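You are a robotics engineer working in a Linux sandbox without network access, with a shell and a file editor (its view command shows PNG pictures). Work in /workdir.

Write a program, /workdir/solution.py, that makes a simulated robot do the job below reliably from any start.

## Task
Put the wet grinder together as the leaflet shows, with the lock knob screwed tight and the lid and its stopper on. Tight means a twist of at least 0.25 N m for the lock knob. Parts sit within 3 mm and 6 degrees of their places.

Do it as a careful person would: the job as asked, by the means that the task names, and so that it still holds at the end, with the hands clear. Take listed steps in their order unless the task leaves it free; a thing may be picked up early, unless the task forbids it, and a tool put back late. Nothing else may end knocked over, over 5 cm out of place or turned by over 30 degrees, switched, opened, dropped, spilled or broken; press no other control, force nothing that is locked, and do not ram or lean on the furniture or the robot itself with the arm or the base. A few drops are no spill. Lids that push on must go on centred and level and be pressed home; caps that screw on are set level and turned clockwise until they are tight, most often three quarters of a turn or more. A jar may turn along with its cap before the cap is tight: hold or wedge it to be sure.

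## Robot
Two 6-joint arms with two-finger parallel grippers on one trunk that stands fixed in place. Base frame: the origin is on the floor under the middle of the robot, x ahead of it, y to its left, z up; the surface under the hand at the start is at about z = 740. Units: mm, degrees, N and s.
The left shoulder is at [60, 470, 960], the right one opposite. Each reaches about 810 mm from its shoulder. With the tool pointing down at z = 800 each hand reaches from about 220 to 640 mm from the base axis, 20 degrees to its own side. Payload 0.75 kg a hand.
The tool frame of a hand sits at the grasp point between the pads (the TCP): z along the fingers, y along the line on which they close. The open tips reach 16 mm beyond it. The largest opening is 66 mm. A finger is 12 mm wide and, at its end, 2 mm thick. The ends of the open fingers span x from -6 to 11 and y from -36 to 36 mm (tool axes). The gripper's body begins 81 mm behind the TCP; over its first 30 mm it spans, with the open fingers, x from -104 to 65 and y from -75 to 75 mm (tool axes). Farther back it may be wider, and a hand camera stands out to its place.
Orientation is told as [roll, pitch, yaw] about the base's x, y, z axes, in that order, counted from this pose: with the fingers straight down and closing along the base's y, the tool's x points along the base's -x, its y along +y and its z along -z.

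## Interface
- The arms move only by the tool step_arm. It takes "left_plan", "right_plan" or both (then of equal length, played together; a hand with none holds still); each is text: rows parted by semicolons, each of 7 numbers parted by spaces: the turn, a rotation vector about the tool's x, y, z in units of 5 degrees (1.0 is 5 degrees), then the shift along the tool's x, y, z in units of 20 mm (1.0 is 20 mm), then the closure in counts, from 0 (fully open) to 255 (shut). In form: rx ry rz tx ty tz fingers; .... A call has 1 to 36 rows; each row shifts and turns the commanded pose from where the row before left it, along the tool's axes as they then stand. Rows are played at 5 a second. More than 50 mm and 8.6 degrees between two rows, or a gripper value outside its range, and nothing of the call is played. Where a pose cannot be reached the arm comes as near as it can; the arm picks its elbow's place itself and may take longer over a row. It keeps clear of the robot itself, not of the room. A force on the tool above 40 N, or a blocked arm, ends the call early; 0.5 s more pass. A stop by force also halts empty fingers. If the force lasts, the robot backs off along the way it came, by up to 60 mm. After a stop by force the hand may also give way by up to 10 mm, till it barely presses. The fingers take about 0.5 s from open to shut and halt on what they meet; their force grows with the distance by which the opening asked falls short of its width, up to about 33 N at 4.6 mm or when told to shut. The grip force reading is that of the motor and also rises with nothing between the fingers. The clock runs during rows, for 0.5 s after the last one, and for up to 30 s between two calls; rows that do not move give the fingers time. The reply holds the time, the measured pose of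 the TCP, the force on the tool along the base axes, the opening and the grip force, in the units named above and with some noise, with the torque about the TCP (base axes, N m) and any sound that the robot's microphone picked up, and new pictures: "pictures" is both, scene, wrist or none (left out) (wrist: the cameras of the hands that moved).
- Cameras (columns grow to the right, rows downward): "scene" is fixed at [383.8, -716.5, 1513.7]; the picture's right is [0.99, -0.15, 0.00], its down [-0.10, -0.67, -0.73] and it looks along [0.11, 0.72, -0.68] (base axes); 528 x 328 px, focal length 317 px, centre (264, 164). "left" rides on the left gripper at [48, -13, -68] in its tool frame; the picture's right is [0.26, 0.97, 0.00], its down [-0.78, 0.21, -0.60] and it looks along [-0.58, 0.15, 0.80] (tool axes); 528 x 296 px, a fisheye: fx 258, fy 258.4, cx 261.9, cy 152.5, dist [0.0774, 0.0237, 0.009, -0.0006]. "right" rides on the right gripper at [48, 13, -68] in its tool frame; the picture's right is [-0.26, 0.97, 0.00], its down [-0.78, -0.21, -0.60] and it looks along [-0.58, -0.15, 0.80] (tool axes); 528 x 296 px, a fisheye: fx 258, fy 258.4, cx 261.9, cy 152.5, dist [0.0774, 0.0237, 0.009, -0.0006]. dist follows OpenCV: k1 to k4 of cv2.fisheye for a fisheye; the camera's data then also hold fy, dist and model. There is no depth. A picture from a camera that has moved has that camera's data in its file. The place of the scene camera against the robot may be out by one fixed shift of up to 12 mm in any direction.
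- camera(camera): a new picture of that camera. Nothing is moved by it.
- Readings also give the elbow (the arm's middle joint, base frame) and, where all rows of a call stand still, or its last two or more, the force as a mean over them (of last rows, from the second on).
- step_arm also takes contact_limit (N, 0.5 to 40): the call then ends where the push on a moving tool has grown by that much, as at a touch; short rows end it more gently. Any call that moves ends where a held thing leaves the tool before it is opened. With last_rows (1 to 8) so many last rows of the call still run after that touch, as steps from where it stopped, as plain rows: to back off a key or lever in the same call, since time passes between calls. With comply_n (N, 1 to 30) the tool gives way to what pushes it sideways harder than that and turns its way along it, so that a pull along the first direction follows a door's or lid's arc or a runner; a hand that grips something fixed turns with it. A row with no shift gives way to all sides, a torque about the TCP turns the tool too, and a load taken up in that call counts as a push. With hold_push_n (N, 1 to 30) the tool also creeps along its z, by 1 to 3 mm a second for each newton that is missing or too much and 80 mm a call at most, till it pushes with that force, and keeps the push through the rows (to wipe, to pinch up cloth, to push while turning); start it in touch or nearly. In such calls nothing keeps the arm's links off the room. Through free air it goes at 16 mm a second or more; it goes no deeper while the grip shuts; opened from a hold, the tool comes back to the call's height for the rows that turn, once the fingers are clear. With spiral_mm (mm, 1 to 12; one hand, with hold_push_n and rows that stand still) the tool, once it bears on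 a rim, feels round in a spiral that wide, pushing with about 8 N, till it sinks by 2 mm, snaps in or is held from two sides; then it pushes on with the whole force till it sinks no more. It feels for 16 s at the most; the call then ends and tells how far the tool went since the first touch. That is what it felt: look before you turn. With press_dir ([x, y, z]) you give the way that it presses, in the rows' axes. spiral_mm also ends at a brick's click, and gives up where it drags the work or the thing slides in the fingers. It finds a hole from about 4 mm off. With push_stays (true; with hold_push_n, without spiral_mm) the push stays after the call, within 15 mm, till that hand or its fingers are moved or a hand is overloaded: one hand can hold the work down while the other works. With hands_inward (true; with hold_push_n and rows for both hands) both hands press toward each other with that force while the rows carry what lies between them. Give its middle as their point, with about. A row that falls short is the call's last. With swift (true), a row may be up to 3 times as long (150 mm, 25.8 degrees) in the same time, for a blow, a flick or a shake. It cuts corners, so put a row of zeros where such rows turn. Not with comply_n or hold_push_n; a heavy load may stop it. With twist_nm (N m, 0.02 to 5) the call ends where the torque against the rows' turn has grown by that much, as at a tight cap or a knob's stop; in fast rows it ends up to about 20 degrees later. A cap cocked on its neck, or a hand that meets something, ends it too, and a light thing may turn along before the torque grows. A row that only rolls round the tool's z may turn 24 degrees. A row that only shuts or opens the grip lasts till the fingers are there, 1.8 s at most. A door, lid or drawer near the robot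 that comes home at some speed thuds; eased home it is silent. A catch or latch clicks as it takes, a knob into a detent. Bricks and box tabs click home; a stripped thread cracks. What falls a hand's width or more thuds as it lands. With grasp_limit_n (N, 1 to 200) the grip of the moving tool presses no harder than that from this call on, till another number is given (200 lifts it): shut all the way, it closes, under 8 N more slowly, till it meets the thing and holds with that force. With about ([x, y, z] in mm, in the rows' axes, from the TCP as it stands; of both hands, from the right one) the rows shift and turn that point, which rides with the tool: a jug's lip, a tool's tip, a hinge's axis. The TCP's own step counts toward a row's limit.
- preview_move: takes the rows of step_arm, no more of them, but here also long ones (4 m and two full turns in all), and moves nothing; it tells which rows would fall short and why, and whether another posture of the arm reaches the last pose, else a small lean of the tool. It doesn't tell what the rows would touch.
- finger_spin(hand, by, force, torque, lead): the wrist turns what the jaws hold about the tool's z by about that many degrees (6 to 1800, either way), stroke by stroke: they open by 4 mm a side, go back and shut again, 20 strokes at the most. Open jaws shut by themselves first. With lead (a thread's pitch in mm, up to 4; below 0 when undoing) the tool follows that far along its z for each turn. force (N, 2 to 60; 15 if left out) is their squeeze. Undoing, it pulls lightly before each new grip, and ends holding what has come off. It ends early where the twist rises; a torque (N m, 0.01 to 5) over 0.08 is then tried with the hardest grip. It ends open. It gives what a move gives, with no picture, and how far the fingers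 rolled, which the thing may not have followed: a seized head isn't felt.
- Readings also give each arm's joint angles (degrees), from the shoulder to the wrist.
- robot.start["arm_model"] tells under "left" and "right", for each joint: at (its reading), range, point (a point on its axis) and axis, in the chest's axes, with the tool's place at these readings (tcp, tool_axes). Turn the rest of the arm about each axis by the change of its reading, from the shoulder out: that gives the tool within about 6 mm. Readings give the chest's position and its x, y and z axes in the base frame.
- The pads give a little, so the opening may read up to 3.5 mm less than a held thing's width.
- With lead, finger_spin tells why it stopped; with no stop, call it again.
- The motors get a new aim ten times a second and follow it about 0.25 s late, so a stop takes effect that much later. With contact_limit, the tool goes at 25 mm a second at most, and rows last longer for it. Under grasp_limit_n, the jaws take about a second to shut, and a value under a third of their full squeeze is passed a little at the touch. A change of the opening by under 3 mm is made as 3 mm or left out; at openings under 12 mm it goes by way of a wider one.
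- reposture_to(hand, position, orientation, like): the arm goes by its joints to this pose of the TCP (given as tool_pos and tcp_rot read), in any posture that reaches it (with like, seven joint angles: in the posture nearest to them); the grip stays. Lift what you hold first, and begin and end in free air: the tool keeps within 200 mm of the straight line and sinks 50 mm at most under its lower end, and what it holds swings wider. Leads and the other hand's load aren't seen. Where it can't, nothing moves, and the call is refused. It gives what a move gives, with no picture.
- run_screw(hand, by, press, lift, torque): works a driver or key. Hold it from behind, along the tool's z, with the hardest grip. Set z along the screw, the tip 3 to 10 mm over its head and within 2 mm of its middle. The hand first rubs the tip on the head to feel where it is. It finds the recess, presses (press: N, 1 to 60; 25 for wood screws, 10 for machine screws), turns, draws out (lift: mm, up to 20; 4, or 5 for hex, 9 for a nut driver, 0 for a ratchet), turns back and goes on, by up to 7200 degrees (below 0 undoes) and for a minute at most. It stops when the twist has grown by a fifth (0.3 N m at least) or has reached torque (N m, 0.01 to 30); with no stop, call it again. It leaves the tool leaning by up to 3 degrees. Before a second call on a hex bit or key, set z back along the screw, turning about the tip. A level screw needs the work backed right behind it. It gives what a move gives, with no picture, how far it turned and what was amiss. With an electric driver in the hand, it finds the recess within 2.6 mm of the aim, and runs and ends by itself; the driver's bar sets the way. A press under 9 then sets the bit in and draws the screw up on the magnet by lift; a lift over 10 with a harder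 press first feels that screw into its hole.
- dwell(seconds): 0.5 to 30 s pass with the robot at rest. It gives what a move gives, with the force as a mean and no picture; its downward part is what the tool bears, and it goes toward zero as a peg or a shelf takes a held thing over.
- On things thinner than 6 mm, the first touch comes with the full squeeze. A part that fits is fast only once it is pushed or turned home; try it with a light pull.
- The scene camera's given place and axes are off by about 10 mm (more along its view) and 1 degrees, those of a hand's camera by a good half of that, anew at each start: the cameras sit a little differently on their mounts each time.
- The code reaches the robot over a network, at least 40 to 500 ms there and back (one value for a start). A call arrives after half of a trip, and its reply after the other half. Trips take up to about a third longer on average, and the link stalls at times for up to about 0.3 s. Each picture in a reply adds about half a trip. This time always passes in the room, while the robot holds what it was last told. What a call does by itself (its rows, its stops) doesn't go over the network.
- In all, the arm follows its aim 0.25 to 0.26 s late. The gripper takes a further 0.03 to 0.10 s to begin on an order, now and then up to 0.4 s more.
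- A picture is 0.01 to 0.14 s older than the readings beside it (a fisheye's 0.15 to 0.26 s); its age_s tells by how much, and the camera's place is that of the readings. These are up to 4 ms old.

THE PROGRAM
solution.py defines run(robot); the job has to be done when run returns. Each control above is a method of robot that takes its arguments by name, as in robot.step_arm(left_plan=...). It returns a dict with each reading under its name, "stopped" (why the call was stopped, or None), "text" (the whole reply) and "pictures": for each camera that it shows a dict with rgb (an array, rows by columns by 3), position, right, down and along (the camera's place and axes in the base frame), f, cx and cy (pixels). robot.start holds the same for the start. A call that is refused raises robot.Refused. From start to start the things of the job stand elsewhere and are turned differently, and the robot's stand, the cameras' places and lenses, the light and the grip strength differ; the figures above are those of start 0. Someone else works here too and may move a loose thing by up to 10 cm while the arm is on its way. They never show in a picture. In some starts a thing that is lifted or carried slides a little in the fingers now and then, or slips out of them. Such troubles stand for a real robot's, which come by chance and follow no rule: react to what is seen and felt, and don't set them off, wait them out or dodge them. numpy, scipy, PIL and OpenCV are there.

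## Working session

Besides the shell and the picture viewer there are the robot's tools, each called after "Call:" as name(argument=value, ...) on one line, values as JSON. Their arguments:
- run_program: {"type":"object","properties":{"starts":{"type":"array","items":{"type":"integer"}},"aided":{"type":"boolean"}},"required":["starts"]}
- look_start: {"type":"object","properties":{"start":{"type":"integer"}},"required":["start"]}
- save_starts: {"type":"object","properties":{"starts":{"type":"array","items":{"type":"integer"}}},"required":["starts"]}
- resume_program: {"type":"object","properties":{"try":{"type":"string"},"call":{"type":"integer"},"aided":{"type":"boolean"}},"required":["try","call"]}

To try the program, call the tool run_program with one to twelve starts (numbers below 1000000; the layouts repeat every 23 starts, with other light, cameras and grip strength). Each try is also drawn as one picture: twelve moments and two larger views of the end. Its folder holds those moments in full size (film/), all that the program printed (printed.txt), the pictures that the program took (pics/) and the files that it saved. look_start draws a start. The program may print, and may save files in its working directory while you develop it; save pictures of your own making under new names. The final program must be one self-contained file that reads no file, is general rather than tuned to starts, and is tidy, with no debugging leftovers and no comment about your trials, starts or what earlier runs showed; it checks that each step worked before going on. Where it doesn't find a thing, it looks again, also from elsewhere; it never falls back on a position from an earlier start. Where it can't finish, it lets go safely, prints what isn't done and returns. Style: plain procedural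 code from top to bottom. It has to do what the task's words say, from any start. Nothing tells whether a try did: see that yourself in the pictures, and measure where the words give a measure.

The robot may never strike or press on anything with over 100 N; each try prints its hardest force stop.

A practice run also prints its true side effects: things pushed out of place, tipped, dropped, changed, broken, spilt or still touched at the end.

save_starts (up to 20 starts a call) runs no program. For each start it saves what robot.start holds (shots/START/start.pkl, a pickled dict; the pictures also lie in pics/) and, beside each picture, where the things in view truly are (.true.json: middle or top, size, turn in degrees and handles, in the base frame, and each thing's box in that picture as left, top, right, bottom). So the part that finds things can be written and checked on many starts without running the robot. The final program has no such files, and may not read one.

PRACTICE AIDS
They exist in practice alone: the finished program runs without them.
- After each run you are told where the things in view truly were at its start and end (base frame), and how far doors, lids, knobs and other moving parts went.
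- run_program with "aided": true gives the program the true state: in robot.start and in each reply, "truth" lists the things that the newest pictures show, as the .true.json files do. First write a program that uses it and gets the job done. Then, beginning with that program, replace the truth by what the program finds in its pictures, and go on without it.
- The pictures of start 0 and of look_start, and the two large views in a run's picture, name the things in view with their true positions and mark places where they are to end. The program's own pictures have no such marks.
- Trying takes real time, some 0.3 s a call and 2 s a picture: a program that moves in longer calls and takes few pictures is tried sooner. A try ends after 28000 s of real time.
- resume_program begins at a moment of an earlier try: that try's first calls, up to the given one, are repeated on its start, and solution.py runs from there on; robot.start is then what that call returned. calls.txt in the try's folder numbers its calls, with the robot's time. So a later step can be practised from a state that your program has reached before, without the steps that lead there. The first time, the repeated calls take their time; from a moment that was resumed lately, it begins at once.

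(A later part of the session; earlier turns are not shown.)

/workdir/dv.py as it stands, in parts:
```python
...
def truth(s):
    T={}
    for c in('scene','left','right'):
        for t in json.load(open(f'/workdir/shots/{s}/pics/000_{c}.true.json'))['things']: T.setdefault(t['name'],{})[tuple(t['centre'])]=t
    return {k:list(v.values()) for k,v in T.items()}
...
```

```bash
cd /workdir && cat src/35_calibration.py src/40_fitting.py
```

```text
# ---------------------------------------------------------------- self-calibration

ERROR_SIZES = np.array([1.5, 1.5, 1.5, 2, 2, 3, 4, 4, 4, 1, 1, 0.4, 1.5, 1.5, 1.5, 0.4, 0.7, 0.05])


def features(view):
    gray = cv2.cvtColor(view.rgb, cv2.COLOR_RGB2GRAY)
    sift = cv2.SIFT_create(1200, contrastThreshold=0.012, enable_precise_upscale=True)
    keys, words = sift.detectAndCompute(gray, (~finger_mask(view, 12)).astype(np.uint8))
    if len(keys) < 2:
        return np.zeros((0, 3)), np.zeros((0, 128), np.float32)
    return camera_rays(view, np.array([k.pt for k in keys])), np.sqrt(words / (words.sum(1, keepdims=True) + 1e-6))


def closest(origin_a, ray_a, origin_b, ray_b):
    """How far along two rays they pass each other."""
    base, dot = origin_b - origin_a, (ray_a * ray_b).sum(-1)
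    a, b = (base * ray_a).sum(-1), (base * ray_b).sum(-1)
    return (a - dot * b) / (1 - dot ** 2 + 1e-9), (dot * a - b) / (1 - dot ** 2 + 1e-9)


def match_views(views, found, gate):
    """Pairs of rays to one point that agree with the camera poses within gate (radians)."""
    pairs = []
    for i, a in enumerate(views):
        for j, b in enumerate(views[:i]):
            (own_a, words_a), (own_b, words_b) = found[i], found[j]
            if min(len(own_a), len(own_b)) < 8 or angle(a.pose[:3, 2], b.pose[:3, 2]) > 100:
                continue
            ray_a, ray_b = own_a @ a.pose[:3, :3].T, own_b @ b.pose[:3, :3].T
            planes = unit(np.cross(b.pose[:3, 3] - a.pose[:3, 3], ray_a))
            likeness = (words_a @ words_b.T) * (np.abs(planes.astype(np.float32) @ ray_b.T.astype(np.float32)) < gate)
            rows, best = np.arange(len(own_a)), likeness.argmax(1)
            first, mutual = likeness[rows, best], likeness.argmax(0)[best] == rows
            likeness[rows, best] = 0
            far_a, far_b = closest(a.pose[:3, 3], ray_a, b.pose[:3, 3], ray_b[best])
            good = mutual & (first > 0.88) & (1 - first < 0.55 * (1 - likeness.max(1)))
            good &= (np.minimum(far_a, far_b) > 60) & (np.maximum(far_a, far_b) < 1500)
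            if good.sum() >= 6:
                pairs += [np.r_[i, j, own_a[k], own_b[best[k]], 0] for k in rows[good][:120]]
    return np.array(pairs).reshape(-1, 9)


def is_wood(rgb):
    r, g, b = np.moveaxis(np.asarray(rgb, np.float32) + 1, -1, 0)
    return (r > 1.12 * g) & (r < 2.0 * g) & (g > 1.12 * b) & (g > 40)


def match_table(views):
    """Pairs of rays to one spot of the table's grain, found by laying the pictures flat on the table."""
    x, y = np.meshgrid(np.arange(200.0, 950), np.arange(-750.0, 750), indexing="ij")
    plane = np.stack([x, y, np.full_like(x, TABLE)], -1)
    flats = []
    for view in views:
        coarse = project(view, plane[::10, ::10]).astype(np.float32)
        grid = np.stack(np.meshgrid(np.arange(x.shape[1]), np.arange(x.shape[0])), -1).astype(np.float32) / 10
        pixels = cv2.remap(coarse, grid, None, cv2.INTER_LINEAR, borderValue=(-99, -99))
        smooth = cv2.GaussianBlur(view.rgb, (0, 0), 1)
        wood = cv2.erode((is_wood(smooth) & ~finger_mask(view, 6)).astype(np.uint8), np.ones((5, 5), np.uint8))
        usable = cv2.remap(wood, pixels, None, cv2.INTER_NEAREST)
        usable &= cv2.resize((norm(plane[::10, ::10] - view.pose[:3, 3]) < 1.7 * (view.pose[2, 3] - TABLE)).astype(np.uint8), x.shape[::-1])
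        gray = np.log(cv2.remap(view.rgb[..., 1].astype(np.float32), pixels, None, cv2.INTER_CUBIC) .clip(0) + 5)
        grain = cv2.GaussianBlur(gray, (0, 0), 1.5) - cv2.GaussianBlur(gray, (0, 0), 5)
        flats.append((grain.astype(np.float16), cv2.erode(usable, np.ones((45, 45), np.uint8))[::25, ::25] > 0))
    pairs = []
    for i, a in enumerate(views):
        for j, b in enumerate(views[:i]):
            for u, v in 25 * np.argwhere(flats[i][1] & flats[j][1]):
                if min(u, v) < 26 or u > x.shape[0] - 27 or v > x.shape[1] - 27:
                    continue
                score = cv2.matchTemplate(flats[j][0][u - 26:u + 27, v - 26:v + 27].astype(np.float32),
                                          flats[i][0][u - 20:u + 21, v - 20:v + 21].astype(np.float32), cv2.TM_CCOEFF_NORMED)
                m, n = np.unravel_index(score.argmax(), score.shape)
                if score[m, n] < 0.8 or min(m, n) == 0 or max(m, n) == 12:
                    continue
                s = score[m - 1:m + 2, n - 1:n + 2]
                curve = np.array([[s[0, 1] + s[2, 1] - 2 * s[1, 1], (s[2, 2] + s[0, 0] - s[0, 2] - s[2, 0]) / 4],
                                  [0, s[1, 0] + s[1, 2] - 2 * s[1, 1]]])
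                curve[1, 0] = curve[0, 1]
                if np.linalg.eigvalsh(curve).max() > -0.002:
                    continue
                step = np.array([m - 6, n - 6]) - np.linalg.solve(curve, [s[2, 1] - s[0, 1], s[1, 2] - s[1, 0]]) / 2
                pairs.append(np.r_[i, j, unit(apply(inv(a.pose), plane[u, v])), unit(apply(inv(b.pose), plane[u, v] + np.r_[step, 0])), 1])
    return np.array(pairs).reshape(-1, 9)


def pair_misses(poses, pairs):
    """In pixels: how far paired rays miss each other, and for the table's grain how far they meet off the table."""
    a, b = poses[pairs[:, 0].astype(int)], poses[pairs[:, 1].astype(int)]
    ray_a, ray_b = np.einsum("nij,nj->ni", a[:, :3, :3], pairs[:, 2:5]), np.einsum("nij,nj->ni", b[:, :3, :3], pairs[:, 5:8])
    base = unit(b[:, :3, 3] - a[:, :3, 3])
    cross_a, cross_b = np.cross(base, ray_a), np.cross(base, ray_b)
    apart = 260 * (cross_a * ray_b).sum(1) / np.hypot(norm(cross_a), norm(cross_b))
    wood = pairs[:, 8] > 0
    spots = [p[wood, :2, 3] + r[wood, :2] * ((TABLE - p[wood, 2, 3]) / r[wood, 2])[:, None] for p, r in ((a, ray_a), (b, ray_b))]
    return np.r_[apart[~wood], ((spots[0] - spots[1]) * [0.25, 0.5]).ravel()]


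def adjust(views, pairs, scales):
    """Fits both arms' errors to the pairs; returns the share of pairs that then agree."""
    errors = np.concatenate([state.arms[hand].errors for hand in HANDS])
    prior = np.tile(0.5 / ERROR_SIZES, 2) ** 2

    def misses(values):
        return pair_misses(np.array([true_camera(v.hand, v.q, values.reshape(2, -1)[HANDS.index(v.hand)]) for v in views]), pairs)

    for k, scale in enumerate(scales):
        miss = misses(errors)
        if k % 3 == 0:
            slopes = np.array([(misses(errors + step) - miss) / 0.01 for step in np.eye(36) * 0.01]).T
        weighted = slopes.T / (1 + (miss / scale) ** 2) ** 2 / max(1.0, scale) ** 2
        errors -= np.linalg.solve(weighted @ slopes + np.diag(prior), weighted @ miss + prior * errors)
    for hand, values in zip(HANDS, errors.reshape(2, -1)):
        state.arms[hand].errors, state.arms[hand].stand = values, mounting(hand, values)
    for view in views:
        view.pose = true_camera(view.hand, view.q)
    return float((np.abs(miss) < 1).mean())


def calibrate(views):
    found = [features(view) for view in views]
    adjust(views, match_views(views, found, 0.15), np.geomspace(25, 1.5, 12))
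    pairs = match_views(views, found, 0.015)
    adjust(views, pairs, np.geomspace(3, 1, 6))
    grain = match_table(views)
    return adjust(views, np.r_[pairs, grain], np.geomspace(3, 0.8, 9)), len(pairs), len(grain)


def find_jaws(views):
    """Measures where the open fingers truly are; they are what stays the same in all of a camera's pictures."""
    for hand in HANDS:
        own = [view for view in views if view.hand == hand]
        blank = SimpleNamespace(**vars(own[0]))
        blank.rgb = np.percentile([view.rgb for view in own], 70, axis=0).astype(np.uint8)
        jaws, share = fit("jaws", np.eye(4), [blank], (1.5, 1.5, 1, 0.2, 0.2, 0.6), hand, pivot=(0, 0, 0))
        if share > 0.45:
            state.arms[hand].jaws = state.arms[hand].jaws @ jaws
        print("jaws", untwist(jaws), share)


# ---------------------------------------------------------------- colours

def hues(hand, rgb):
    """Red and blue against green as logarithms, without the camera's cast, and the brightness."""
    rgb = np.asarray(rgb, np.float32) + 6
    tint = state.arms[hand].tint
    return np.log(rgb[..., 0] / rgb[..., 1]) - tint[0], np.log(rgb[..., 2] / rgb[..., 1]) - tint[1], rgb.max(-1) - 6


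def balance_colours(views):
    """Takes each camera's cast from the table's wood."""
    for hand in HANDS:
        wood = np.concatenate([view.rgb[is_wood(view.rgb) & (view.rgb[..., 0] < 240)] for view in views if view.hand == hand])
        state.arms[hand].tint += np.median(hues(hand, wood[::20])[:2], 1) - (0.33, -0.47)


def between(value, low, high, soft):
    return np.clip(np.minimum(value - low, high - value) / soft + 0.5, 0, 1)


def likeness(colour, hand, rgb):
    """From 0 to 1: how well pixels suit a named colour."""
    red, blue, light = hues(hand, rgb)
    if colour == "red":
        return between(red + 1.2 * np.minimum(blue, 0), 0.32, 9, 0.2) * between(blue, -0.3, 0.7, 0.15)
    if colour == "orange":
        return between(red - 0.5 * blue, 0.78, 9, 0.15) * between(blue, -9, -0.4, 0.2) * between(light, 90, 999, 30)
    if colour == "teal":
        return between(red, -9, -0.35, 0.2) * between(blue, -0.45, 0.12, 0.1)
    if colour == "mat":
        return between(blue - red, 0.22, 9, 0.12) * between(blue, 0.08, 9, 0.06)
    if colour == "wood":
        return between(red, 0.1, 0.62, 0.06) * between(blue, -0.9, -0.17, 0.08) * between(light, 45, 999, 10)
    plain = between(red, -0.1, 0.19, 0.08) * between(blue, -0.33, 0.08, 0.08)
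    if colour == "cream":
        return plain * between(light, 110, 999, 50)
    if colour == "black":
        return between(light, -99, 85, 40) * between(red, -0.35, 0.3, 0.15) * between(blue, -0.45, 0.3, 0.15)
    return plain


# ---------------------------------------------------------------- fitting shapes to pictures

def surroundings(view, without=()):
    """What may hide things in a picture: the parts, the fingers and the other arm."""
    poses = dict(state.poses)
    poses.update({name: true_tool(hand, view.hands[hand][0]) @ grasp for hand, (name, grasp) in view.held.items()})
    things = [(shape_of(name), pose) for name, pose in poses.items() if name not in without]
    for hand, (q, opening) in view.hands.items():
        if hand != view.hand or "jaws" not in without:
            things += arm_things(hand, q, opening)[2 if hand == view.hand else 0:]
    return things


def unhidden(things, points, eye):
    """Which points have a free line of sight to the eye."""
    way, length = unit(eye - points), norm(eye - points)
    gone, free, active = np.full(len(points), 1.5), np.ones(len(points), bool), np.arange(len(points))
    middle, spread = points.mean(0), norm(points - points.mean(0)).max()
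    line = np.linspace(middle, eye, 12)
    things = [(s, pose) for s, pose in things if norm(line - apply(pose, s.middle)).min() < s.radius + spread + 20]
    while len(active):
        away = distance(things, points[active] + way[active] * gone[active, None], 60.0)
        free[active[away < -0.3]] = False
        gone[active] += np.maximum(away, 0.8 + 0.04 * gone[active])
        active = active[free[active] & (gone[active] < length[active] - 10)]
    return free


def visible_edges(shape, pose, view, things):
    """Points on the outlines and creases that a picture shows, with the way outward from each in the picture."""
    eye = view.pose[:3, 3]
    facing = (shape.normals * (apply(inv(pose), eye) - shape.points)[:, None]).sum(-1) > 0
    outline = facing[:, 0] != facing[:, 1]
    index = np.flatnonzero((outline | (facing[:, 0] & shape.sharp)) & (shape.colours != "clear"))
    index = index[in_picture(view, project(view, apply(pose, shape.points[index])), 4)]
    if len(index):
        index = index[unhidden(things + [(shape, pose)], apply(pose, shape.points[index] + 0.3 * shape.normals[index].sum(1)), eye)]
    points = apply(pose, shape.points[index])
    pixels = project(view, points)
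    along = (project(view, points + 0.1 * shape.steps[index] @ pose[:3, :3].T) - pixels) * 10
    across = unit(along) @ [[0, -1], [1, 0]]
    bulge = project(view, points + 0.1 * shape.normals[index].sum(1) @ pose[:3, :3].T) - pixels
    across *= np.where((bulge * across).sum(1) < 0, -1, 1)[:, None]
    return SimpleNamespace(points=points, pixels=pixels, across=across, outline=outline[index], colours=shape.colours[index],
                           weights=np.minimum(norm(along), 5) / 5 * np.where(outline[index], 1, 0.6))


def edge_peaks(view, edges, offsets):
    """How strongly the picture shows an edge of the right colour at each offset across each point."""
    along = edges.across @ [[0, -1], [1, 0]]
    places = edges.pixels[:, None] + edges.across[:, None] * offsets[:, None]
    image = view.rgb.astype(np.float32)
    rgb = np.mean([sample(image, places + k * along[:, None]) for k in (-2, -1, 0, 1, 2)], 0)
    change = np.roll(rgb, -2, 1) - np.roll(rgb, 2, 1)
    grey = change.mean(-1)
    slope = np.hypot(grey * np.where(edges.colours == "stone", 0.12, 1)[:, None], 1.2 * norm(change - grey[..., None]))
    peaks = (slope > np.roll(slope, 1, 1)) & (slope >= np.roll(slope, -1, 1)) & in_picture(view, places)
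    peaks[:, :4] = peaks[:, -4:] = False
    rival = cv2.dilate(slope.astype(np.float32), np.ones((1, 11), np.uint8))
    strength = peaks * slope ** 2 / (slope ** 2 + 100) * slope / (rival + 1e-6)
    for colour in set(edges.colours) - {"any"}:
        rows = edges.colours == colour
        suits = likeness(colour, view.hand, rgb[rows])
        inner, outer = np.roll(suits, 4, 1), np.roll(suits, -4, 1)
        strength[rows] *= 0.1 + 0.9 * np.where(edges.outline[rows, None], inner * (1 - 0.5 * outer), np.minimum(inner, outer))
    return strength.astype(np.float32)


def spread_peaks(peaks, width):
    """Gives each peak a bell of this width in samples."""
    reach = int(2.5 * width) + 1
    padded = np.pad(peaks, ((0, 0), (reach, reach)))
    return np.max([padded[:, reach + k:reach + k + peaks.shape[1]] * np.float32(np.exp(-0.5 * (k / width) ** 2))
                   for k in range(-reach, reach + 1)], 0)


def nudge(pose, centre, change):
    """Shifts a pose and turns it about a point, both along the outer axes."""
    return frame(centre) @ twist(change) @ frame(-centre) @ pose


def fit(name, pose, views, spread, carrier=None, rounds=3, pivot=None):
    """Fits a part's pose to pictures, starting within about spread (3 shifts, 3 turns) of it.

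    With a carrier, the pose is taken in that hand's tool frame. Returns the pose and the share of its edges found.
    """
    shape, spread = shape_of(name), np.array(spread, float) + 1e-6
    frames = [true_tool(carrier, view.hands[carrier][0]) if carrier else np.eye(4) for view in views]
    things = [surroundings(view, [name]) for view in views]
    random, total, share = np.random.default_rng(0), np.zeros(6), 0.0
    for stage in range(rounds):
        search = spread * (1, 0.35, 0.1, 0.1)[stage]
        centre = apply(pose, shape.middle if pivot is None else pivot)
        slopes, found = [], []
        for view, outer, others in zip(views, frames, things):
            edges = visible_edges(shape, outer @ pose, view, others)
            if len(edges.points) > 3:
                moved = [apply(outer @ nudge(np.eye(4), centre, step) @ inv(outer), edges.points) for step in np.eye(6) * 0.01]
                slopes.append(((project(view, np.array(moved)) - edges.pixels) * edges.across).sum(-1).T * 100)
                found.append((view, edges))
        if not found:
            return pose, 0.0
        slopes, weights = np.concatenate(slopes), np.concatenate([edges.weights for _, edges in found])
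        reach = int(np.clip(2.2 * np.percentile(norm(slopes * search), 80) + 5, 6, 45))
        offsets = np.arange(-reach, reach + 0.1, 0.5)
        peaks = np.concatenate([edge_peaks(view, edges, offsets) for view, edges in found])
        rows, change = np.arange(len(peaks)), np.zeros(6)
        few = rows[::len(rows) // 500 + 1]
        for scale, count in ((1, 1500), (0.4, 400), (0.15, 300))[min(stage, 2):]:
            bells = spread_peaks(peaks[few], max(2.0, 0.7 * scale * np.median(norm(slopes * spread))))
            tries = change + np.r_[np.zeros((1, 6)), random.normal(size=(count, 6))] * spread * scale
            columns = (2 * (tries @ slopes[few].T + reach) + 0.5).clip(0, len(offsets) - 1).astype(int)
            score = bells[np.arange(len(few)), columns] @ weights[few] / weights[few].sum()
            change = tries[np.argmax(score - 0.004 * (((total + tries) / spread) ** 2).sum(1))]
        for width in (1.5, 1.2, 1.0, 0.8, 0.8, 0.8):
            pull = peaks * np.exp(-0.5 * ((offsets - (slopes @ change)[:, None]) / width) ** 2)
            target = pull @ offsets / (pull.sum(1) + 1e-9)
            weighted = slopes.T * weights * pull.max(1) * 0.3
            change = np.linalg.solve(weighted @ slopes + np.diag(spread ** -2), weighted @ target - total / spread ** 2)
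        pose, total = nudge(pose, centre, change), total + change
        share = float(pull.max(1) @ weights / (weights.sum() + 3))
    return pose, share
```

```bash
cd /workdir && cat src/45_finding.py src/50_planning.py src/dev.py
```

```text
# ---------------------------------------------------------------- finding things

STEP = 4.0
GRID = np.stack(np.meshgrid(np.arange(120, 900, STEP), np.arange(-620, 760, STEP), indexing="ij"), -1)
SIGNS = {  # colour, height at which it is sought, turns to try, how far off a guess may be, share of a clear find
    "board": ("mat", 6, range(-30, 31, 5), 6, 0.1), "mat": ("mat", 6, range(-15, 16, 3), 8, 0.1),
    "leaflet": ("cream", 12, range(-20, 21, 4), 12, 0.35), "base": ("red", 60, range(0, 90, 15), 14, 0.35),
    "drum": ("stone", 23, [0], 10, 0.45), "lid": ("red", 87, [0], 5, 0.33),
    "roller": ("stone", 40, range(0, 360, 30), 6, 0.37), "wiper": ("teal", 55, range(0, 360, 10), 6, 0.42),
    "holder": ("cream", 45, range(0, 90, 22), 6, 0.37), "plate": ("cream", 10, [0], 4, 0.48),
    "stopper": ("red", 19, [0], 4, 0.45), "knob": ("black", 19, range(0, 60, 20), 4, 0.45),
    "ring": ("orange", 11, [0], 4, 0.45),
}
LYING = {"knob": [ry(44) @ rz(30)]}


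def support(points):
    """Height of the table or of the mat under each point."""
    height = np.full(len(points), TABLE)
    for name in ("board", "mat"):
        if name in state.poses:
            local = apply(inv(state.poses[name]), points)[:, :2]
            height[(np.abs(local) < shape_of(name).points[:, :2].max(0)).all(1)] = MAT
    return height


def set_down(name, pose):
    """The pose shifted up or down till the part rests on the table or a mat."""
    skin = apply(pose, shape_of(name).skin)
    return shift(z=(support(skin) - skin[:, 2]).max()) @ pose


def votes(colour, height, views):
    """For each spot of the grid at this height: the share of the pictures that show the colour rather than the table."""
    points = np.dstack([GRID, np.full(GRID.shape[:2], TABLE + height)]).astype(np.float32)
    yes, seen = np.zeros(GRID.shape[:2], np.float32), np.zeros(GRID.shape[:2], np.float32)
    for view in views:
        smooth, pixels = cv2.GaussianBlur(view.rgb, (0, 0), 0.8), project(view, points)
        suits = likeness(colour, view.hand, smooth)
        if colour == "stone":
            grain = np.abs(np.log((view.rgb[..., 1] + 20.0) / (cv2.GaussianBlur(view.rgb[..., 1], (0, 0), 2) + 20.0)))
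            suits = suits * between(cv2.medianBlur(grain.astype(np.float32), 5), 0.035, 9, 0.03)
        against = sum(likeness(other, view.hand, smooth) for other in ("wood", "mat") if other != colour)
        weight = sample(view.clear, pixels) * np.minimum(1, 300 / norm(points - view.pose[:3, 3])) ** 2
        yes += weight * sample((suits - 0.5 * against).astype(np.float32), pixels)
        seen += weight
    return yes / (seen + 0.3)


def guesses(name, views, lying, count):
    """Likely poses: where the colour's votes match the part's cross-section."""
    colour, height, turns = SIGNS[kind_of(name)][:3]
    shape = shape_of(name)
    lying = shift(z=-apply(lying, shape.skin)[:, 2].min()) @ lying
    top = apply(lying, shape.skin)[:, 2].max()
    if angle(lying[:3, 2], UP) > 20:
        height, turns = 4 + top / 2, range(0, 360, 20)
    tally = votes(colour, height, views)
    others = [(shape_of(n), pose) for n, pose in state.poses.items() if n not in (name, "board", "mat")]
    spots = np.c_[GRID.reshape(-1, 2), np.full(GRID.size // 2, TABLE + height)]
    tally[(distance(others, spots).reshape(tally.shape) < 2) & (tally > 0)] = 0
    tally[GRID[..., 0] < state.table_edge] = -0.3
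    if colour == "mat":
        tally[(GRID[..., 1] > 100) != (name == "mat")] = -0.3
    half = int((shape.radius + norm(shape.middle[:2]) + 20) / STEP)
    offsets = (np.stack(np.mgrid[-half:half + 1, -half:half + 1], -1) * STEP).reshape(-1, 2)
    scores = []
    for turn in turns:
        away = np.min([local_distance(shape, apply(inv(rz(turn) @ lying), np.c_[offsets, np.full(len(offsets), z)]))
                       for z in (height - 8, height - 4, height)], 0).reshape(2 * half + 1, -1)
        inside, halo = away < 2, (away > 8) & (away < 20)
        scores.append(cv2.filter2D(tally, -1, inside / inside.sum() - 0.8 * halo / halo.sum(), borderType=cv2.BORDER_REPLICATE))
    scores, places = np.array(scores), []
    while len(places) < count and scores.max() > 0.08:
        gap = norm(GRID - GRID.reshape(-1, 2)[scores.max(0).argmax()])
        nearby = np.where(gap < 1.6 * norm(shape.middle[:2]) + 12, scores, -1)
        places.append([])
        while len(places[-1]) < 4 and nearby.max() > 0.5 * scores.max():
            k, i, j = np.unravel_index(nearby.argmax(), nearby.shape)
            places[-1].append(shift(*GRID[i, j], TABLE) @ rz(turns[k]) @ lying)
            nearby[np.abs(wrap(np.array(turns) - turns[k])) < 18] = -1
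        scores[:, gap < 0.8 * shape.radius] = 0
    return places


def best_views(name, pose, views, count):
    """The nearest pictures that show a good part of a thing."""
    points = apply(pose, shape_of(name).skin[::9])
    worth = [sample(view.clear, project(view, points)).mean() / (norm(points - view.pose[:3, 3]).mean() + 50) for view in views]
    return [views[k] for k in np.argsort(worth)[::-1][:count] if worth[k] > 0]


def restings(name, pose):
    """The ways a part may rest at a place: level, or leaning on a mat's edge."""
    if name in ("board", "mat", "leaflet", "base"):
        return [pose]
    skin = apply(pose, shape_of(name).skin)
    raised = support(skin) > TABLE
    if raised.all() or not raised.any() or kind_of(name) in ("drum", "lid", "wiper"):
        return [set_down(name, pose)]
    uphill = rz(heading(skin[raised].mean(0) - skin[~raised].mean(0)))
    steepest = min(45, 1000 / shape_of(name).radius)
    return [set_down(name, nudge(pose, skin.mean(0), np.r_[0, 0, 0, -tilt * uphill[:3, 1]])) for tilt in np.linspace(0, steepest, 4)]


def looseness(name, pose, reach):
    """How far a fit may go from a guess at a resting part."""
    edge = np.ptp(support(apply(pose, shape_of(name).skin))) > 0 and name not in ("board", "mat", "base")
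    edge = edge or angle(pose[:3, 2], UP) > 5
    tilt = min(1.5 * reach, 300 / shape_of(name).radius) if edge else 0.4
    spin = 0 if len(SIGNS[kind_of(name)][2]) == 1 else min(2 * reach, 500 / shape_of(name).radius)
    return reach, reach, 2 if edge else 0.7, tilt, tilt, spin


def search(name, views):
    """The pose of a thing on the table that suits the pictures best, with the share of its edges found."""
    reach, clear = SIGNS[kind_of(name)][3:]
    results = [(np.eye(4), 0.0)]
    for lying in [np.eye(4)] + LYING.get(kind_of(name), []):
        for place in guesses(name, views, lying, 3):
            if max(share for _, share in results) < clear:
                near = best_views(name, place[0], views, 5)
                results += [fit(name, pose, near, looseness(name, pose, reach), rounds=2)
                            for guess in place for pose in restings(name, guess)]
    pose = max(results, key=lambda result: result[1])[0]
    return refine(name, pose, best_views(name, pose, views, 9), reach / 2)


def refine(name, pose, views, reach):
    """Fits a resting part again, also turned in the ways that look nearly the same."""
    shape = shape_of(name)
    twins = {"holder": rz(90), "roller": rz(180), "wiper": shift(78) @ rz(180)}.get(kind_of(name))
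    pose, share = fit(name, pose, views, looseness(name, pose, reach))
    if twins is not None:
        other, other_share = fit(name, pose @ twins, views, looseness(name, pose, 1.5), rounds=2)
        pose, share = fit(name, pose, views, looseness(name, pose, 1.5), rounds=2)
        state.dbg = share - other_share
        if other_share > share:
            return other, other_share
    return pose, share


def table_edge(views):
    """How far ahead the table begins: where the wood's share rises most."""
    wood = np.mean(votes("wood", 0, views)[:50] > 0.2, 1)
    return GRID[np.argmax(wood[4:] - wood[:-4]) + 2, 0, 0]


# ---------------------------------------------------------------- planning

ALL_ROUND = range(0, 360, 30)
GRIPS = {  # point pinched, directions of lean, width, lowest height for the fingertips, angles of lean, cost
    "post": [((0, 0, 156), ALL_ROUND, 15, 146, (30, 40, 50), 0)],
    "drum": [((0, 0, 58), ALL_ROUND, 26, 30, range(-10, 31, 10), 0)],
    "lid": [((0, 0, 80), ALL_ROUND, 48.4, 72.5, range(-10, 41, 10), 0)],
    "stopper": [((0, 0, 23), ALL_ROUND, 18, 16.5, range(-30, 46, 15), 0)],
    "plate": [((0, 0, 11.5), ALL_ROUND, 28, 6.7, range(-30, 46, 15), 0)],
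    "ring": [((0, 0, 7), ALL_ROUND, 23.8, 1.7, range(-45, 46, 15), 0)],
    "knob": [((0, 0, 16), range(0, 360, 60), 35.2, 8, range(-45, 46, 15), 0),
             ((0, 0, 16), range(30, 360, 60), 39.3, 8, range(-45, 46, 15), 2)],
    "holder": [(apply(rz(turn), (27, 0, 56)), (turn, turn + 180), 28.4, 30, range(-30, 31, 10), 0) for turn in range(0, 360, 90)],
    "roller": [((0, 0, 23), (90, 270), 50, 14, range(-40, 41, 10), 0)],
    "wiper": [((u, 0, z), (0, 180), 5, 0, range(-90, 91, 15), cost) for u, z, cost in ((30, 62, 0), (42, 62, 0.5), (65, 60, 1), (66, 42, 1))],
}
ROUND = ("drum", "lid", "stopper", "plate", "ring")


def other(hand):
    return RIGHT if hand == LEFT else LEFT


def obstacles(hand, without=()):
    """What the arm must keep clear of: the things on the table, the other arm and what that holds."""
    things = [(shape_of(name), pose) for name, pose in state.poses.items() if name not in without]
    things += arm_things(other(hand), state.arms[other(hand)].q, state.arms[other(hand)].opening)
    if other(hand) in state.held and state.held[other(hand)][0] not in without:
        name, grasp = state.held[other(hand)]
        things.append((shape_of(name), tool_pose(other(hand)) @ grasp))
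    return things


def gap(moving, things, reach=30.0):
    """The least distance between the moving (shape, pose) bodies and the things or the table."""
    points = np.concatenate([apply(pose, shape.skin) for shape, pose in moving])
    low, high = points.min(0), points.max(0)
    middles = [apply(pose, shape.middle) for shape, pose in things]
    near = [thing for thing, middle in zip(things, middles) if norm(middle - middle.clip(low, high)) < thing[0].radius + reach]
    return min(distance(near, points, reach).min(), low[2] - TABLE)


def hand_things(tool, opening):
    return [(state.shapes["palm"], tool)] + [(state.shapes["finger"], pose) for pose in finger_poses(tool, opening)]


def grips_of(name):
    """The ways to hold a part: the tool's pose in the part's frame, the width, and a cost."""
    kind = kind_of(name)
    if kind not in state.grips:
        state.grips[kind] = []
        for point, azimuths, width, lowest, leans, cost in GRIPS[kind]:
            for azimuth in azimuths:
                for lean in leans:
                    beyond = (point[2] - lowest - 5.2 * abs(np.sin(np.radians(lean)))) / max(np.cos(np.radians(lean)), 0.1)
                    tool = pointing(point, azimuth, lean) @ shift(-3.2, 0, min(beyond, 10) - 16)
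                    skin = np.concatenate([apply(pose, shape.skin) for shape, pose in hand_things(tool, width + 6)])
                    if local_distance(shape_of(name), skin).min() > 0.5:
                        tilt_cost = (lean / (90 if kind in ("wiper", "post") else 30)) ** 2
                        state.grips[kind].append(SimpleNamespace(tool=tool, width=width, cost=cost + tilt_cost))
    return state.grips[kind]


def strain(hand, tools):
    """How awkward each tool pose is for the arm; infinite where it cannot be reached."""
    q = joints_for(hand, tools)
    cost = (np.maximum(0, 50 - q[..., 2]) / 18) ** 2 + (q[..., 3] / 60) ** 2 + ((q[..., 4] - 70) / 70) ** 2 + (q[..., 5] / 140) ** 4
    return np.where(slack(q) > 4, cost, np.inf)


def raised(poses, height):
    return poses + (shift(z=height) - np.eye(4))


def grip_costs(hand, name, poses, rise):
    """Cost of each grip at each pose of a part, if the arm can also raise it from there."""
    grips = grips_of(name)
    tools = np.array(poses)[:, None] @ np.array([grip.tool for grip in grips])
    low, high = strain(hand, tools), strain(hand, raised(tools, rise))
    return np.where(np.abs(joints_for(hand, tools) - joints_for(hand, raised(tools, rise))).max(-1) < 60,
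                    (low + high) / 2 + [grip.cost for grip in grips], np.inf)


def crowding(hand, tool, width, things, rise):
    """Cost for coming close to things on the way down to a tool pose, and the opening to come with."""
    for spare, cost in ((24, 0), (14, 0.7), (8, 2)):
        opening = min(width + spare, FULL_OPENING)
        bodies = [arm_things(hand, joints_for(hand, raised(tool, z)), opening) for z in (0, 0.4 * rise, rise)]
        body = min(gap(arm[:2], things, 20) for arm in bodies)
        if body < 6:
            break
        tips = gap(bodies[0][2:], things, 6)
        higher = min(gap([(shape, raised(pose, z)) for shape, pose in bodies[0][2:]], things, 6) for z in (5, 0.4 * rise, rise))
        if tips > 0.5 and higher > 2.5:
            return cost + ((20 - body) / 8) ** 2 + ((6 - higher) / 2.5) ** 2, opening
    return np.inf, FULL_OPENING


def twins_of(name, pose):
    """Poses in which a part is the same as in this one."""
    kind = kind_of(name)
    turns = ALL_ROUND if kind in ROUND else {"knob": range(0, 360, 60), "holder": (0, 180)}.get(kind, (0,))
    return [pose @ rx(turn) for turn in (-12, 0, 12)] if kind == "roller" else [pose @ rz(turn) for turn in turns]


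def plan_carry(hand, name, start, goals, rise, tries=60):
    """The best grip for taking a part from start to one of the goals, with its cost, or None."""
    things, grips = obstacles(hand, [name])[:len(state.poses) - (name in state.poses)], grips_of(name)
    costs = grip_costs(hand, name, [start], HOVER) + grip_costs(hand, name, goals, rise)
    best, known = None, {}
    for k, g in zip(*np.unravel_index(np.argsort(costs, None), costs.shape)):
        if not costs[k, g] < (best.cost if best else np.inf) or tries <= 0:
            break
        if g not in known:
            known[g], tries = crowding(hand, start @ grips[g].tool, grips[g].width, things, HOVER), tries - 1
        if costs[k, g] + known[g][0] < (best.cost if best else np.inf):
            at_goal, tries = crowding(hand, goals[k] @ grips[g].tool, grips[g].width, things, rise), tries - 1
            cost = costs[k, g] + known[g][0] + at_goal[0]
            if cost < (best.cost if best else np.inf):
                best = SimpleNamespace(cost=cost, grip=grips[g], goal=goals[k], opening=known[g][1], release=at_goal[1])
    return best


HOVER = 50.0


def free_spots(name):
    """Level, free places on the table between the arms, the handiest first."""
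    shape, things = shape_of(name), [(shape_of(n), pose) for n, pose in state.poses.items() if n not in (name, "board", "mat")]
    foot = {"roller": 38, "holder": 40, "plate": 36, "stopper": 26}.get(kind_of(name), 19)
    spots = []
    for x in np.arange(state.table_edge + foot + 12, 520, 12):
        for y in np.arange(-200, 200, 12):
            heights = support(np.c_[circle(foot, 16) + (x, y), np.zeros(16)])
            room = distance(things, np.array([[x, y, heights[0] + z] for z in (10, 40, 70)]), 150).min() - shape.radius
            far = [norm((x, y) - SHOULDER[hand][:2]) for hand in HANDS]
            if np.ptp(heights) == 0 and room > 10 and max(far) < 690:
                spots.append(((np.maximum(0, np.array(far) - 520) ** 2).sum() / 60 ** 2 + (max(0, 70 - room) / 30) ** 2, x, y))
    chosen = []
    for _, x, y in sorted(spots):
        if all(np.hypot(x - u, y - v) > 22 for u, v in chosen):
            chosen.append((x, y))
    return chosen


def plan_relay(name, goals, rise):
    """A place where the right hand can put a part down and the left hand can take it on to a goal."""
    turns = {"roller": range(0, 360, 20), "holder": range(0, 180, 15), "knob": (0, 20, 40)}.get(kind_of(name), (0,))
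    start = state.poses[name]
    onward, fetch = grip_costs(LEFT, name, goals, rise).min(0), grip_costs(RIGHT, name, [start], HOVER)
    places = [set_down(name, shift(x, y) @ rz(turn)) for x, y in free_spots(name)[:14] for turn in turns]
    bounds = [(onward + grip_costs(LEFT, name, [place], HOVER)).min() + (fetch + grip_costs(RIGHT, name, twins_of(name, place), HOVER)).min()
              for place in places]
    best, tried = None, 0
    for k in np.argsort(bounds):
        if not bounds[k] < (best.total - 1 if best else np.inf) or (best and tried > 12):
            break
        tried += 1
        second = plan_carry(LEFT, name, places[k], goals, rise, 14)
        first = second and plan_carry(RIGHT, name, start, twins_of(name, places[k]), HOVER, 30)
        if first and first.cost + second.cost < (best.total if best else np.inf):
            best, first.total = first, first.cost + second.cost
            best.second = second
    return best


# Where each part belongs on the base, and how far above that it is clear of what it goes onto.
SEATS = {
    "drum": ([shift(z=138)], 131), "holder": ([shift(z=167)], 102),
    "roller": ([rz(turn) @ shift(-60, 0, 189) for turn in (0, 180)], 49),
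    "wiper": ([rz(turn) @ shift(18.1, 0, 156) for turn in (90, 270)], 51),
    "plate": ([shift(z=229)], 40), "ring": ([shift(z=245)], 24), "knob": ([shift(z=257)], 12),
    "lid": ([shift(z=230)], 52), "stopper": ([shift(z=307)], 11),
}
import pickle, time, os, sys
np.set_printoptions(precision=2, suppress=True, linewidth=200)
def dlog(name, **kw):
    with open('log.pkl','ab') as f: pickle.dump((name, kw), f)
class Spy:
    def __init__(s, robot): s.r=robot; s.start=robot.start; s.Refused=robot.Refused; s.n=0; s.truth={}; s.note(robot.start); dlog('start',reply=robot.start)
    def note(s,r):
        for t in r.get('truth',[]) or []: s.truth.setdefault(t['name'],[]).append(t)
    def __getattr__(s, k):
        f=getattr(s.r,k)
        def g(**kw):
            r=f(**kw); s.n+=1; s.note(r); s.last=r
            dlog(k, n=s.n, args=kw, reply=dict(r), aims={h:a.aim.copy() for h,a in state.arms.items()})
            return r
        return g
```

```bash
cd /workdir && cat dv.py; cat /tmp/t_find.py /tmp/t_plan.py; sed -n '/^SURVEY/,$p' runs/010_start0/solution.py | head -120
```

```text
"offline helpers: replay logs with the source modules"
import glob, pickle, sys, time, os
_src=''.join(open(f).read() for f in sorted(glob.glob('/workdir/src/[0-9]*.py')))
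open('/workdir/tmp/_all.py','w').write(_src)
exec(compile(_src,'/workdir/tmp/_all.py','exec'))
from tools import grid
np.set_printoptions(precision=2, suppress=True, linewidth=200)
def load(run):
    d=glob.glob(f'/workdir/runs/{run}') or glob.glob(f'/workdir/runs/{run}*'); f=open(d[0]+'/log.pkl','rb'); L=[]
    while True:
        try: L.append(pickle.load(f))
        except Exception: return L
def restart(L):
    begin(SimpleNamespace(start=L[0][1]['reply']))
def bgr(rgb): return np.ascontiguousarray(rgb[:,:,::-1])
def survey_views(L):
    restart(L); V=[]
    for n,k in L[1:]:
        r=k['reply']
        if 'left_tool_pos' in r: take_readings(r)
        for h,p in (r.get('pictures') or {}).items():
            if h!='scene': V.append(make_view(h,p))
    return V
def sviews(s):
    V=survey_views(load('010_start%d'%s)); E=pickle.load(open(f'/workdir/tmp/cal_{s}.pkl','rb'))
    for h in HANDS: state.arms[h].errors=E[h]; state.arms[h].stand=mounting(h,E[h])
    balance_colours(V)
    for v in V: v.pose=true_camera(v.hand,v.q)
    return V
def oldviews(run='006'):
    from tools import log
    sviews(0); V=[]
    for n,r in log(run):
        take_readings(r)
        for h,p in r['pictures'].items(): V.append(make_view(h,p))
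    return V
def rect(v,o,u,w,hw,hh,k=2,gridmm=20,gamma=1):
    a,b=np.meshgrid(np.arange(-hw*k,hw*k+1)/k,-np.arange(-hh*k,hh*k+1)/k)
    X=np.array(o)+a[...,None]*np.array(u)+b[...,None]*np.array(w); uv=project(v,X).astype(np.float32)
    im=cv2.remap(bgr(v.rgb),uv,None,cv2.INTER_CUBIC)
    if gamma!=1: im=(255*(im/255.)**gamma).astype(np.uint8)
    ov=im.copy()
    for x in range(-(hw//gridmm)*gridmm,hw+1,gridmm):
        cv2.line(ov,((x+hw)*k,0),((x+hw)*k,2*hh*k),(255,255,0),1); cv2.putText(im,str(x),((x+hw)*k+2,2*hh*k-3),0,.35,(0,255,255),1)
    for y in range(-(hh//gridmm)*gridmm,hh+1,gridmm):
        cv2.line(ov,(0,(hh-y)*k),(2*hw*k,(hh-y)*k),(255,255,0),1); cv2.putText(im,str(y),(2,(hh-y)*k-2),0,.35,(0,255,255),1)
    return cv2.addWeighted(im,.7,ov,.3,0)
import json
def truth(s):
    T={}
    for c in('scene','left','right'):
        for t in json.load(open(f'/workdir/shots/{s}/pics/000_{c}.true.json'))['things']: T.setdefault(t['name'],{})[tuple(t['centre'])]=t
    return {k:list(v.values()) for k,v in T.items()}
def draw(v,items,k=2,crop=None,hide=True,mode='dots'):
    "items: list of (name,pose)"
    im=cv2.resize(bgr(v.rgb),None,fx=k,fy=k,interpolation=cv2.INTER_CUBIC); P=[]
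    for name,pose in items:
        e=visible_edges(shape_of(name),pose,v,surroundings(v,[name]) if hide else [])
        for p,o in zip(e.pixels,e.outline):
            c=((p+.5)*k-.5); cv2.circle(im,tuple((c*16).round().astype(int)),14,(255,0,255) if o else (0,255,0),-1,cv2.LINE_AA,4)
        P.append(e.pixels)
    if crop:
        P=np.concatenate(P); c=(P.min(0)+P.max(0))/2 if len(P) else project(v,items[0][1][:3,3])
        w,h=(crop,crop) if np.isscalar(crop) else crop
        M=np.float32([[1,0,-(c[0]*k-w/2)//1],[0,1,-(c[1]*k-h/2)//1]]); im=cv2.warpAffine(im,M,(w,h))
    return im
def near_views(V,p,n=6,border=20):
    c=[(norm(v.pose[:3,3]-p),i) for i,v in enumerate(V) if in_picture(v,project(v,p),border) and not finger_mask(v,3)[tuple(project(v,p)[::-1].astype(int))]]
    return [V[i] for _,i in sorted(c)[:n]]
def pp(T): return np.r_[T[:3,3],heading(T[:2,0]),angle(T[:3,2],UP)]
STARTS=(0,1,2,3,4,5,6,8,14,15,21,23)
def descend(f,x,steps,iters=3):
    x=np.array(x,float); steps=np.array(steps,float)*np.ones(len(x)); best=f(x); print('start',best)
    for it in range(iters):
        for i in range(len(x)):
            for sg in (1,-1):
                ok=False
                while True:
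                    y=x.copy(); y[i]+=sg*steps[i]; v=f(y)
                    if v>best+1e-4: best,x,ok=v,y,True
                    else: break
                if ok: break
        steps*=.5; print(it,round(best,4),x,flush=True)
    return x
exec(open('/workdir/dv.py').read())
TN={'base':'grinder base','drum':'grinder drum','holder':'roller holder','roller':'stone roller','wiper':'batter wiper','plate':'pressure plate','ring':'buffer ring','lid':'grinder lid','stopper':'lid stopper','knob':'lock knob','board':'draining board'}
for s in map(int,sys.argv[1:]):
    V=sviews(s); T=truth(s); t0=time.time(); o=[]; state.table_edge=table_edge(V)
    for n in ('board','mat','leaflet','base','drum','lid','roller 1','roller 2','wiper 1','wiper 2','holder','plate','stopper','knob','ring'):
        state.dbg=0; P,q=search(n,V); state.poses[n]=P
        if n=='base': state.poses['post']=P
        c=apply(P,shape_of(n).middle); e=''
        tt=T.get(TN.get(kind_of(n)))
        if tt:
            t=min(tt,key=lambda t:norm(np.array(t['centre'])[:2]-c[:2])); d=norm((c-t['centre'])[:2])
            dy=wrap(heading(P[:2,0])-t['yaw']+(180 if kind_of(n)=='roller' else 0),{'base':90,'holder':180,'roller':360,'wiper':360,'knob':60,'board':90}.get(kind_of(n),1))
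            dt=angle(P[:3,2],UP)-t['tilt']*(kind_of(n)!='roller')
            e='%.0f/%.0f/%.0f!'%(d,dy,dt) if d>8 or abs(dy)>3 or abs(dt)>3 else ''
        o.append('%s %.2f %s'%(n[:3],q,e))
    print(s,'%.0fs'%(time.time()-t0),state.table_edge,'|'.join(o),flush=True)
    pickle.dump((state.poses,state.table_edge),open(f'tmp/poses_{s}.pkl','wb'))
exec(open('/workdir/dv.py').read())
def desc(h,T): 
    return '%s lean %.0f q %s'%(T[:3,3].round(),angle(T[:3,2],-UP),joints_for(h,T).round().astype(int))
for s in map(int,sys.argv[1:]):
    V=sviews(s); state.poses,state.table_edge=pickle.load(open(f'tmp/poses_{s}.pkl','rb')); P=state.poses
    B=P['base']; d=SHOULDER[LEFT][:2]-B[:2,3]; 
    if abs(wrap(heading(B[:2,0])+90,180))>45: B=B@rz(90)
    P['base']=B; th=[(shape_of(n),T) for n,T in P.items() if n not in('base','post')]
    foot=SimpleNamespace(skin=np.r_[shape_of('base').skin,shape_of('base').skin[shape_of('base').skin[:,2]<14]*[1,1,.3]]+[0,0,.0])
    for k in np.arange(0,max(1,norm(d)-490),5):
        if distance(th,apply(shift(*(unit(d)*k))@B,foot.skin)).min()<8: break
    B=shift(*(unit(d)*k))@B; P['base']=P['post']=B
    print('START',s,'d',norm(d).round(),'drag',k,B[:2,3],heading(B[:2,0]))
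    for n in ('drum','holder','roller 1','roller 2','plate','ring','knob','lid','stopper'):
        t0=time.time(); seats,rise=SEATS[kind_of(n)]; seat=B@seats[n.endswith('2')]
        if kind_of(n)=='roller': goals=twins_of(n,raised(seat,26)); rise-=26
        else: goals=twins_of(n,seat)
        if n in('drum','lid'): p=plan_carry(LEFT,n,P[n],goals,rise+15); q=p
        else: p=plan_relay(n,goals,rise+15); q=p and p.second
        if not p: print('  ',n,'NONE')
        elif len(sys.argv)<4: print('  ',n,'%.1fs'%(time.time()-t0),'cost %.1f %.1f'%(p.cost,q.cost),pp(p.goal).round(),p.opening,p.release,q.opening,q.release,desc(LEFT,q.goal@q.grip.tool))
        else: print('  ',n[:3],'%.1f/%.1f'%(p.cost,q.cost),end='')
        P[n]=seat
    print()
SURVEY = {
    LEFT: [((300, 330, 1090), 0, 5, 0), ((330, 520, 980), -10, 10, 60), ((330, 540, 940), 30, 25, 140), ((480, 440, 1000), 35, 20, 70),
           ((520, 440, 960), -35, 35, -20), ((620, 380, 960), -30, 50, -110), ((450, 400, 1000), 0, 0, -160), ((380, 330, 1060), -40, 25, -130),
           ((420, 200, 1090), 20, 10, -60), ((480, 180, 1080), 30, 45, 10), ((440, 60, 1080), -10, 35, 60), ((330, 170, 1090), 0, 5, 20)],
    RIGHT: [((300, -330, 1050), 0, 5, 0), ((330, -520, 960), 10, 10, -60), ((330, -500, 920), -30, 25, -140), ((480, -420, 960), -35, 20, -70),
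            ((520, -420, 920), 35, 35, 20), ((620, -340, 940), 30, 50, 110), ((450, -350, 960), 0, 0, 160), ((380, -300, 1000), 40, 25, 130),
            ((520, -240, 1040), -20, 10, 60), ((620, -220, 1020), -10, 45, -10), ((440, -200, 1050), 10, 25, -60), ((330, -240, 1060), 0, 5, -20)],
}
def run(robot):
    t0=time.time()
    begin(Spy(robot))
    for k in range(12):
        paths={}
        for hand in HANDS:
            p,az,lean,spin=SURVEY[hand][k]
            q=joints_for(hand,pointing(p,bearing(hand,p)+az,lean,spin))
            paths[hand]=timed(hand,[state.arms[hand].aim,q])
        n=max(map(len,paths.values()))
        r=play({h:p+[p[-1]]*(n-len(p)) for h,p in paths.items()})
        if r['stopped']: print(k,r['stopped'])
        r=play({h:[p[-1]]*2 for h,p in paths.items()},pictures='wrist')
    print('time',time.time()-t0,time.process_time(),r['t'])
```

View /workdir/start0/pics/000_scene.png

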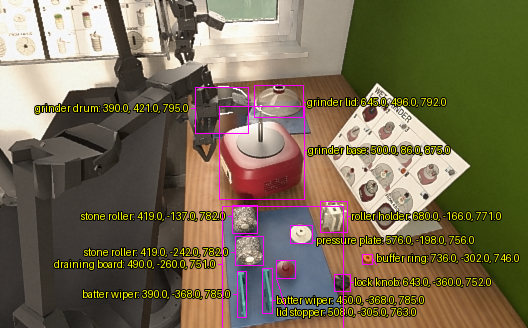

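```bash
cd /workdir && cat > /tmp/t1.py <<'E'
exec(open('/workdir/dv.py').read())
print(truth(0)['lock knob'], truth(0)['grinder base'])
N={'grinder base':'B','grinder drum':'D','grinder lid':'L','draining board':'bd','stone roller':'R','batter wiper':'W','roller holder':'H','pressure plate':'P','buffer ring':'r','lock knob':'K','lid stopper':'S'}
for s in range(23):
    T=truth(s); o=[]
    for n,a in N.items():
        for t in T.get(n,[]):
            x='%s %d,%d'%(a,t['centre'][0],t['centre'][1])
            if a in('B','H','W','R','bd'): x+='/%d'%t['yaw']
            if t.get('tilt',0)>3 and a!='R': x+='t%d'%t['tilt']
            o.append(x)
    print(s,' '.join(o))
E
OMP_NUM_THREADS=1 python3 /tmp/t1.py
```

```text
[{'name': 'lock knob', 'centre': [643.0, -360.0, 752.0], 'size': [38.0, 38.0, 24.0], 'yaw': 77.0, 'tilt': 0, 'foot_top_z': [740.0, 764.0], 'box': [175, 208, 190, 226]}] [{'name': 'grinder base', 'centre': [500.0, 86.0, 875.0], 'size': [248.0, 252.0, 270.0], 'yaw': -76.0, 'tilt': 0, 'foot_top_z': [740.0, 1009.0], 'box': [314, -13, 534, 285]}]
0 B 500,86/-76 D 390,421 L 645,496 bd 490,-260/-90 R 419,-137/-90 R 419,-242/-90 W 390,-368/-90 W 450,-368/-90 H 680,-166/92 P 576,-198 r 736,-302 K 643,-360 S 508,-305
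1 B 518,92/93 D 392,411 L 632,380 bd 490,-260/-90 R 419,-137/-90 R 419,-242/-90 W 390,-368/-90 W 450,-368/-90 H 648,-122/15t9 P 650,-247t8 r 753,-295 K 574,-400 S 529,-329
2 B 457,79/80 D 318,416 L 597,383 bd 475,380/-89 bd 440,-260/-90 R 369,-137/-90 R 369,-242/-90 W 340,-368/-90 W 400,-368/-90 H 596,-125/-3t10 P 659,-227 r 525,-119 K 632,-352 S 470,-260
3 B 503,125/-90 D 383,507 L 644,400 bd 490,-260/-90 bd 523,411/-95 R 419,-137/-90 R 419,-242/-90 W 390,-368/-90 W 450,-368/-90 H 690,-132/-97 P 682,-236 r 544,-117 K 528,-404 S 506,-242
4 B 532,123/-87 D 366,504 L 646,487 bd 512,408/-90 bd 490,-260/-90 R 419,-137/-90 R 419,-242/-90 W 390,-368/-90 W 450,-368/-90 H 703,-151/-119 P 613,-254 r 578,-89t32 K 665,-402 S 508,-305
5 B 526,119/-83 D 387,413 L 681,541t4 bd 490,-210/-90 bd 508,446/-87 R 419,-87/-90 R 419,-192/-90 W 390,-318/-90 W 450,-318/-90 H 667,-171/-39 P 570,-138 r 663,-260 K 515,-351 S 509,-268
6 B 475,92/-89 D 325,378 L 635,464t4 bd 440,-260/-78 bd 460,393/-90 R 301,-102/103 R 366,-257/-78 W 364,-386/-78 W 423,-374/-78 H 657,-142/-111 P 519,-223 r 490,-92 K 560,-341 S 467,-300
7 B 495,105/-91 D 394,391 L 633,428 bd 490,-260/-90 R 419,-137/-90 R 419,-242/-90 W 390,-368/-90 W 450,-368/-90 H 644,-140/39t10 P 575,-240 r 509,-76 K 668,-373 S 508,-305
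8 B 531,126/177 D 380,515 L 644,428 bd 490,-260/-90 bd 522,430/-91 R 419,-137/-90 R 419,-242/-90 W 390,-368/-90 W 450,-368/-90 H 721,-148/-106 P 600,-218 r 623,-299 K 752,-406 S 508,-212
9 B 488,110/-89 D 367,424 L 637,390 bd 490,-260/-90 R 419,-137/-90 R 419,-242/-90 W 390,-368/-90 W 450,-368/-90 H 708,-144/-91 P 621,-248 r 507,-98 K 531,-410 S 497,-164
10 B 479,102/-94 D 381,450 L 679,484t4 R 419,-137/-90 R 419,-242/-90 W 390,-368/-90 W 450,-368/-90 H 570,-124/52 P 679,-182 r 742,-285 K 728,-397 S 502,-261
11 B 494,72/-90 D 379,378 L 649,400 bd 528,395/-88 bd 489,-252/-90 R 418,-129/-90 R 417,-234/-90 W 389,-359/-90 W 449,-360/-90 H 573,-186/-149 P 682,-253 r 646,-86 K 697,-370 S 507,-297
12 B 486,53/-86 D 381,407 L 678,459t4 bd 490,-260/-90 bd 507,378/-88 R 419,-137/-90 R 419,-242/-90 W 390,-368/-90 W 450,-368/-90 H 643,-137/-117t10 P 628,-243t15 r 552,-310 K 577,-407 S 533,-166
13 B 472,78/-84 D 371,356 L 698,485t4 bd 524,395/-88 bd 482,-257/-92 R 414,-131/-92 R 411,-236/-92 W 379,-361/-92 W 439,-363/-92 H 632,-243/-173t11 P 693,-135 r 505,-93 K 500,-393 S 519,-286
14 B 480,130/-2 D 385,459 L 631,497 bd 474,-277/-96 R 417,-146/-96 R 405,-251/-96 W 363,-373/-96 W 422,-379/-96 H 572,-167/-96 P 631,-246t10 r 755,-336 K 713,-393 S 506,-306
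15 B 514,138/-70 D 368,517 L 646,468 bd 524,465/-89 R 419,-87/-90 R 419,-192/-90 W 390,-318/-90 W 450,-318/-90 H 598,-107/19 P 704,-139 r 722,-242 K 641,-303t44 S 502,-219
16 B 497,77/-4 D 371,434 L 632,353 bd 490,-260/-90 R 419,-137/-90 R 419,-242/-90 W 390,-368/-90 W 450,-368/-90 H 592,-134/-56 P 648,-232t9 r 731,-365 K 573,-367 S 535,-257
17 B 534,142/-101 D 392,437 L 634,452 bd 512,444/-87 bd 490,-210/-90 R 419,-87/-90 R 419,-192/-90 W 390,-318/-90 W 450,-318/-90 H 611,-111/2 P 599,-193 r 713,-233 K 516,-357 S 501,-183
18 B 496,92/-93 D 386,393 L 646,450 bd 490,-260/-90 bd 515,381/-87 R 419,-137/-90 R 419,-242/-90 W 390,-368/-90 W 450,-368/-90 H 575,-140/-90 P 694,-161 r 591,-274 K 606,-373 S 530,-346
19 B 494,112/-89 D 375,420 L 644,421 bd 490,-260/-90 bd 522,423/-91 R 419,-137/-90 R 419,-242/-90 W 390,-368/-90 W 450,-368/-90 H 680,-144/70 P 575,-240 r 713,-270 K 540,-390 S 496,-164
20 B 521,85/-79 D 373,425 L 642,434 bd 490,-260/-90 bd 520,424/-85 R 419,-137/-90 R 419,-242/-90 W 390,-368/-90 W 450,-368/-90 H 686,-145/-123 P 575,-240 r 703,-275 K 698,-382 S 504,-339
21 B 407,53/-91 D 365,372 L 599,352 bd 390,-260/-90 bd 430,334/-88 R 319,-137/-90 R 319,-242/-90 W 290,-368/-90 W 350,-368/-90 H 600,-156/-143 P 475,-190 r 569,-330 K 433,-402 S 405,-287
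22 B 504,87/-93 D 390,379 L 632,376 bd 510,378/-91 R 419,-137/-90 R 419,-242/-90 W 390,-368/-90 W 450,-368/-90 H 575,-140/-90 P 692,-186 r 640,-109 K 714,-366 S 512,-316
```

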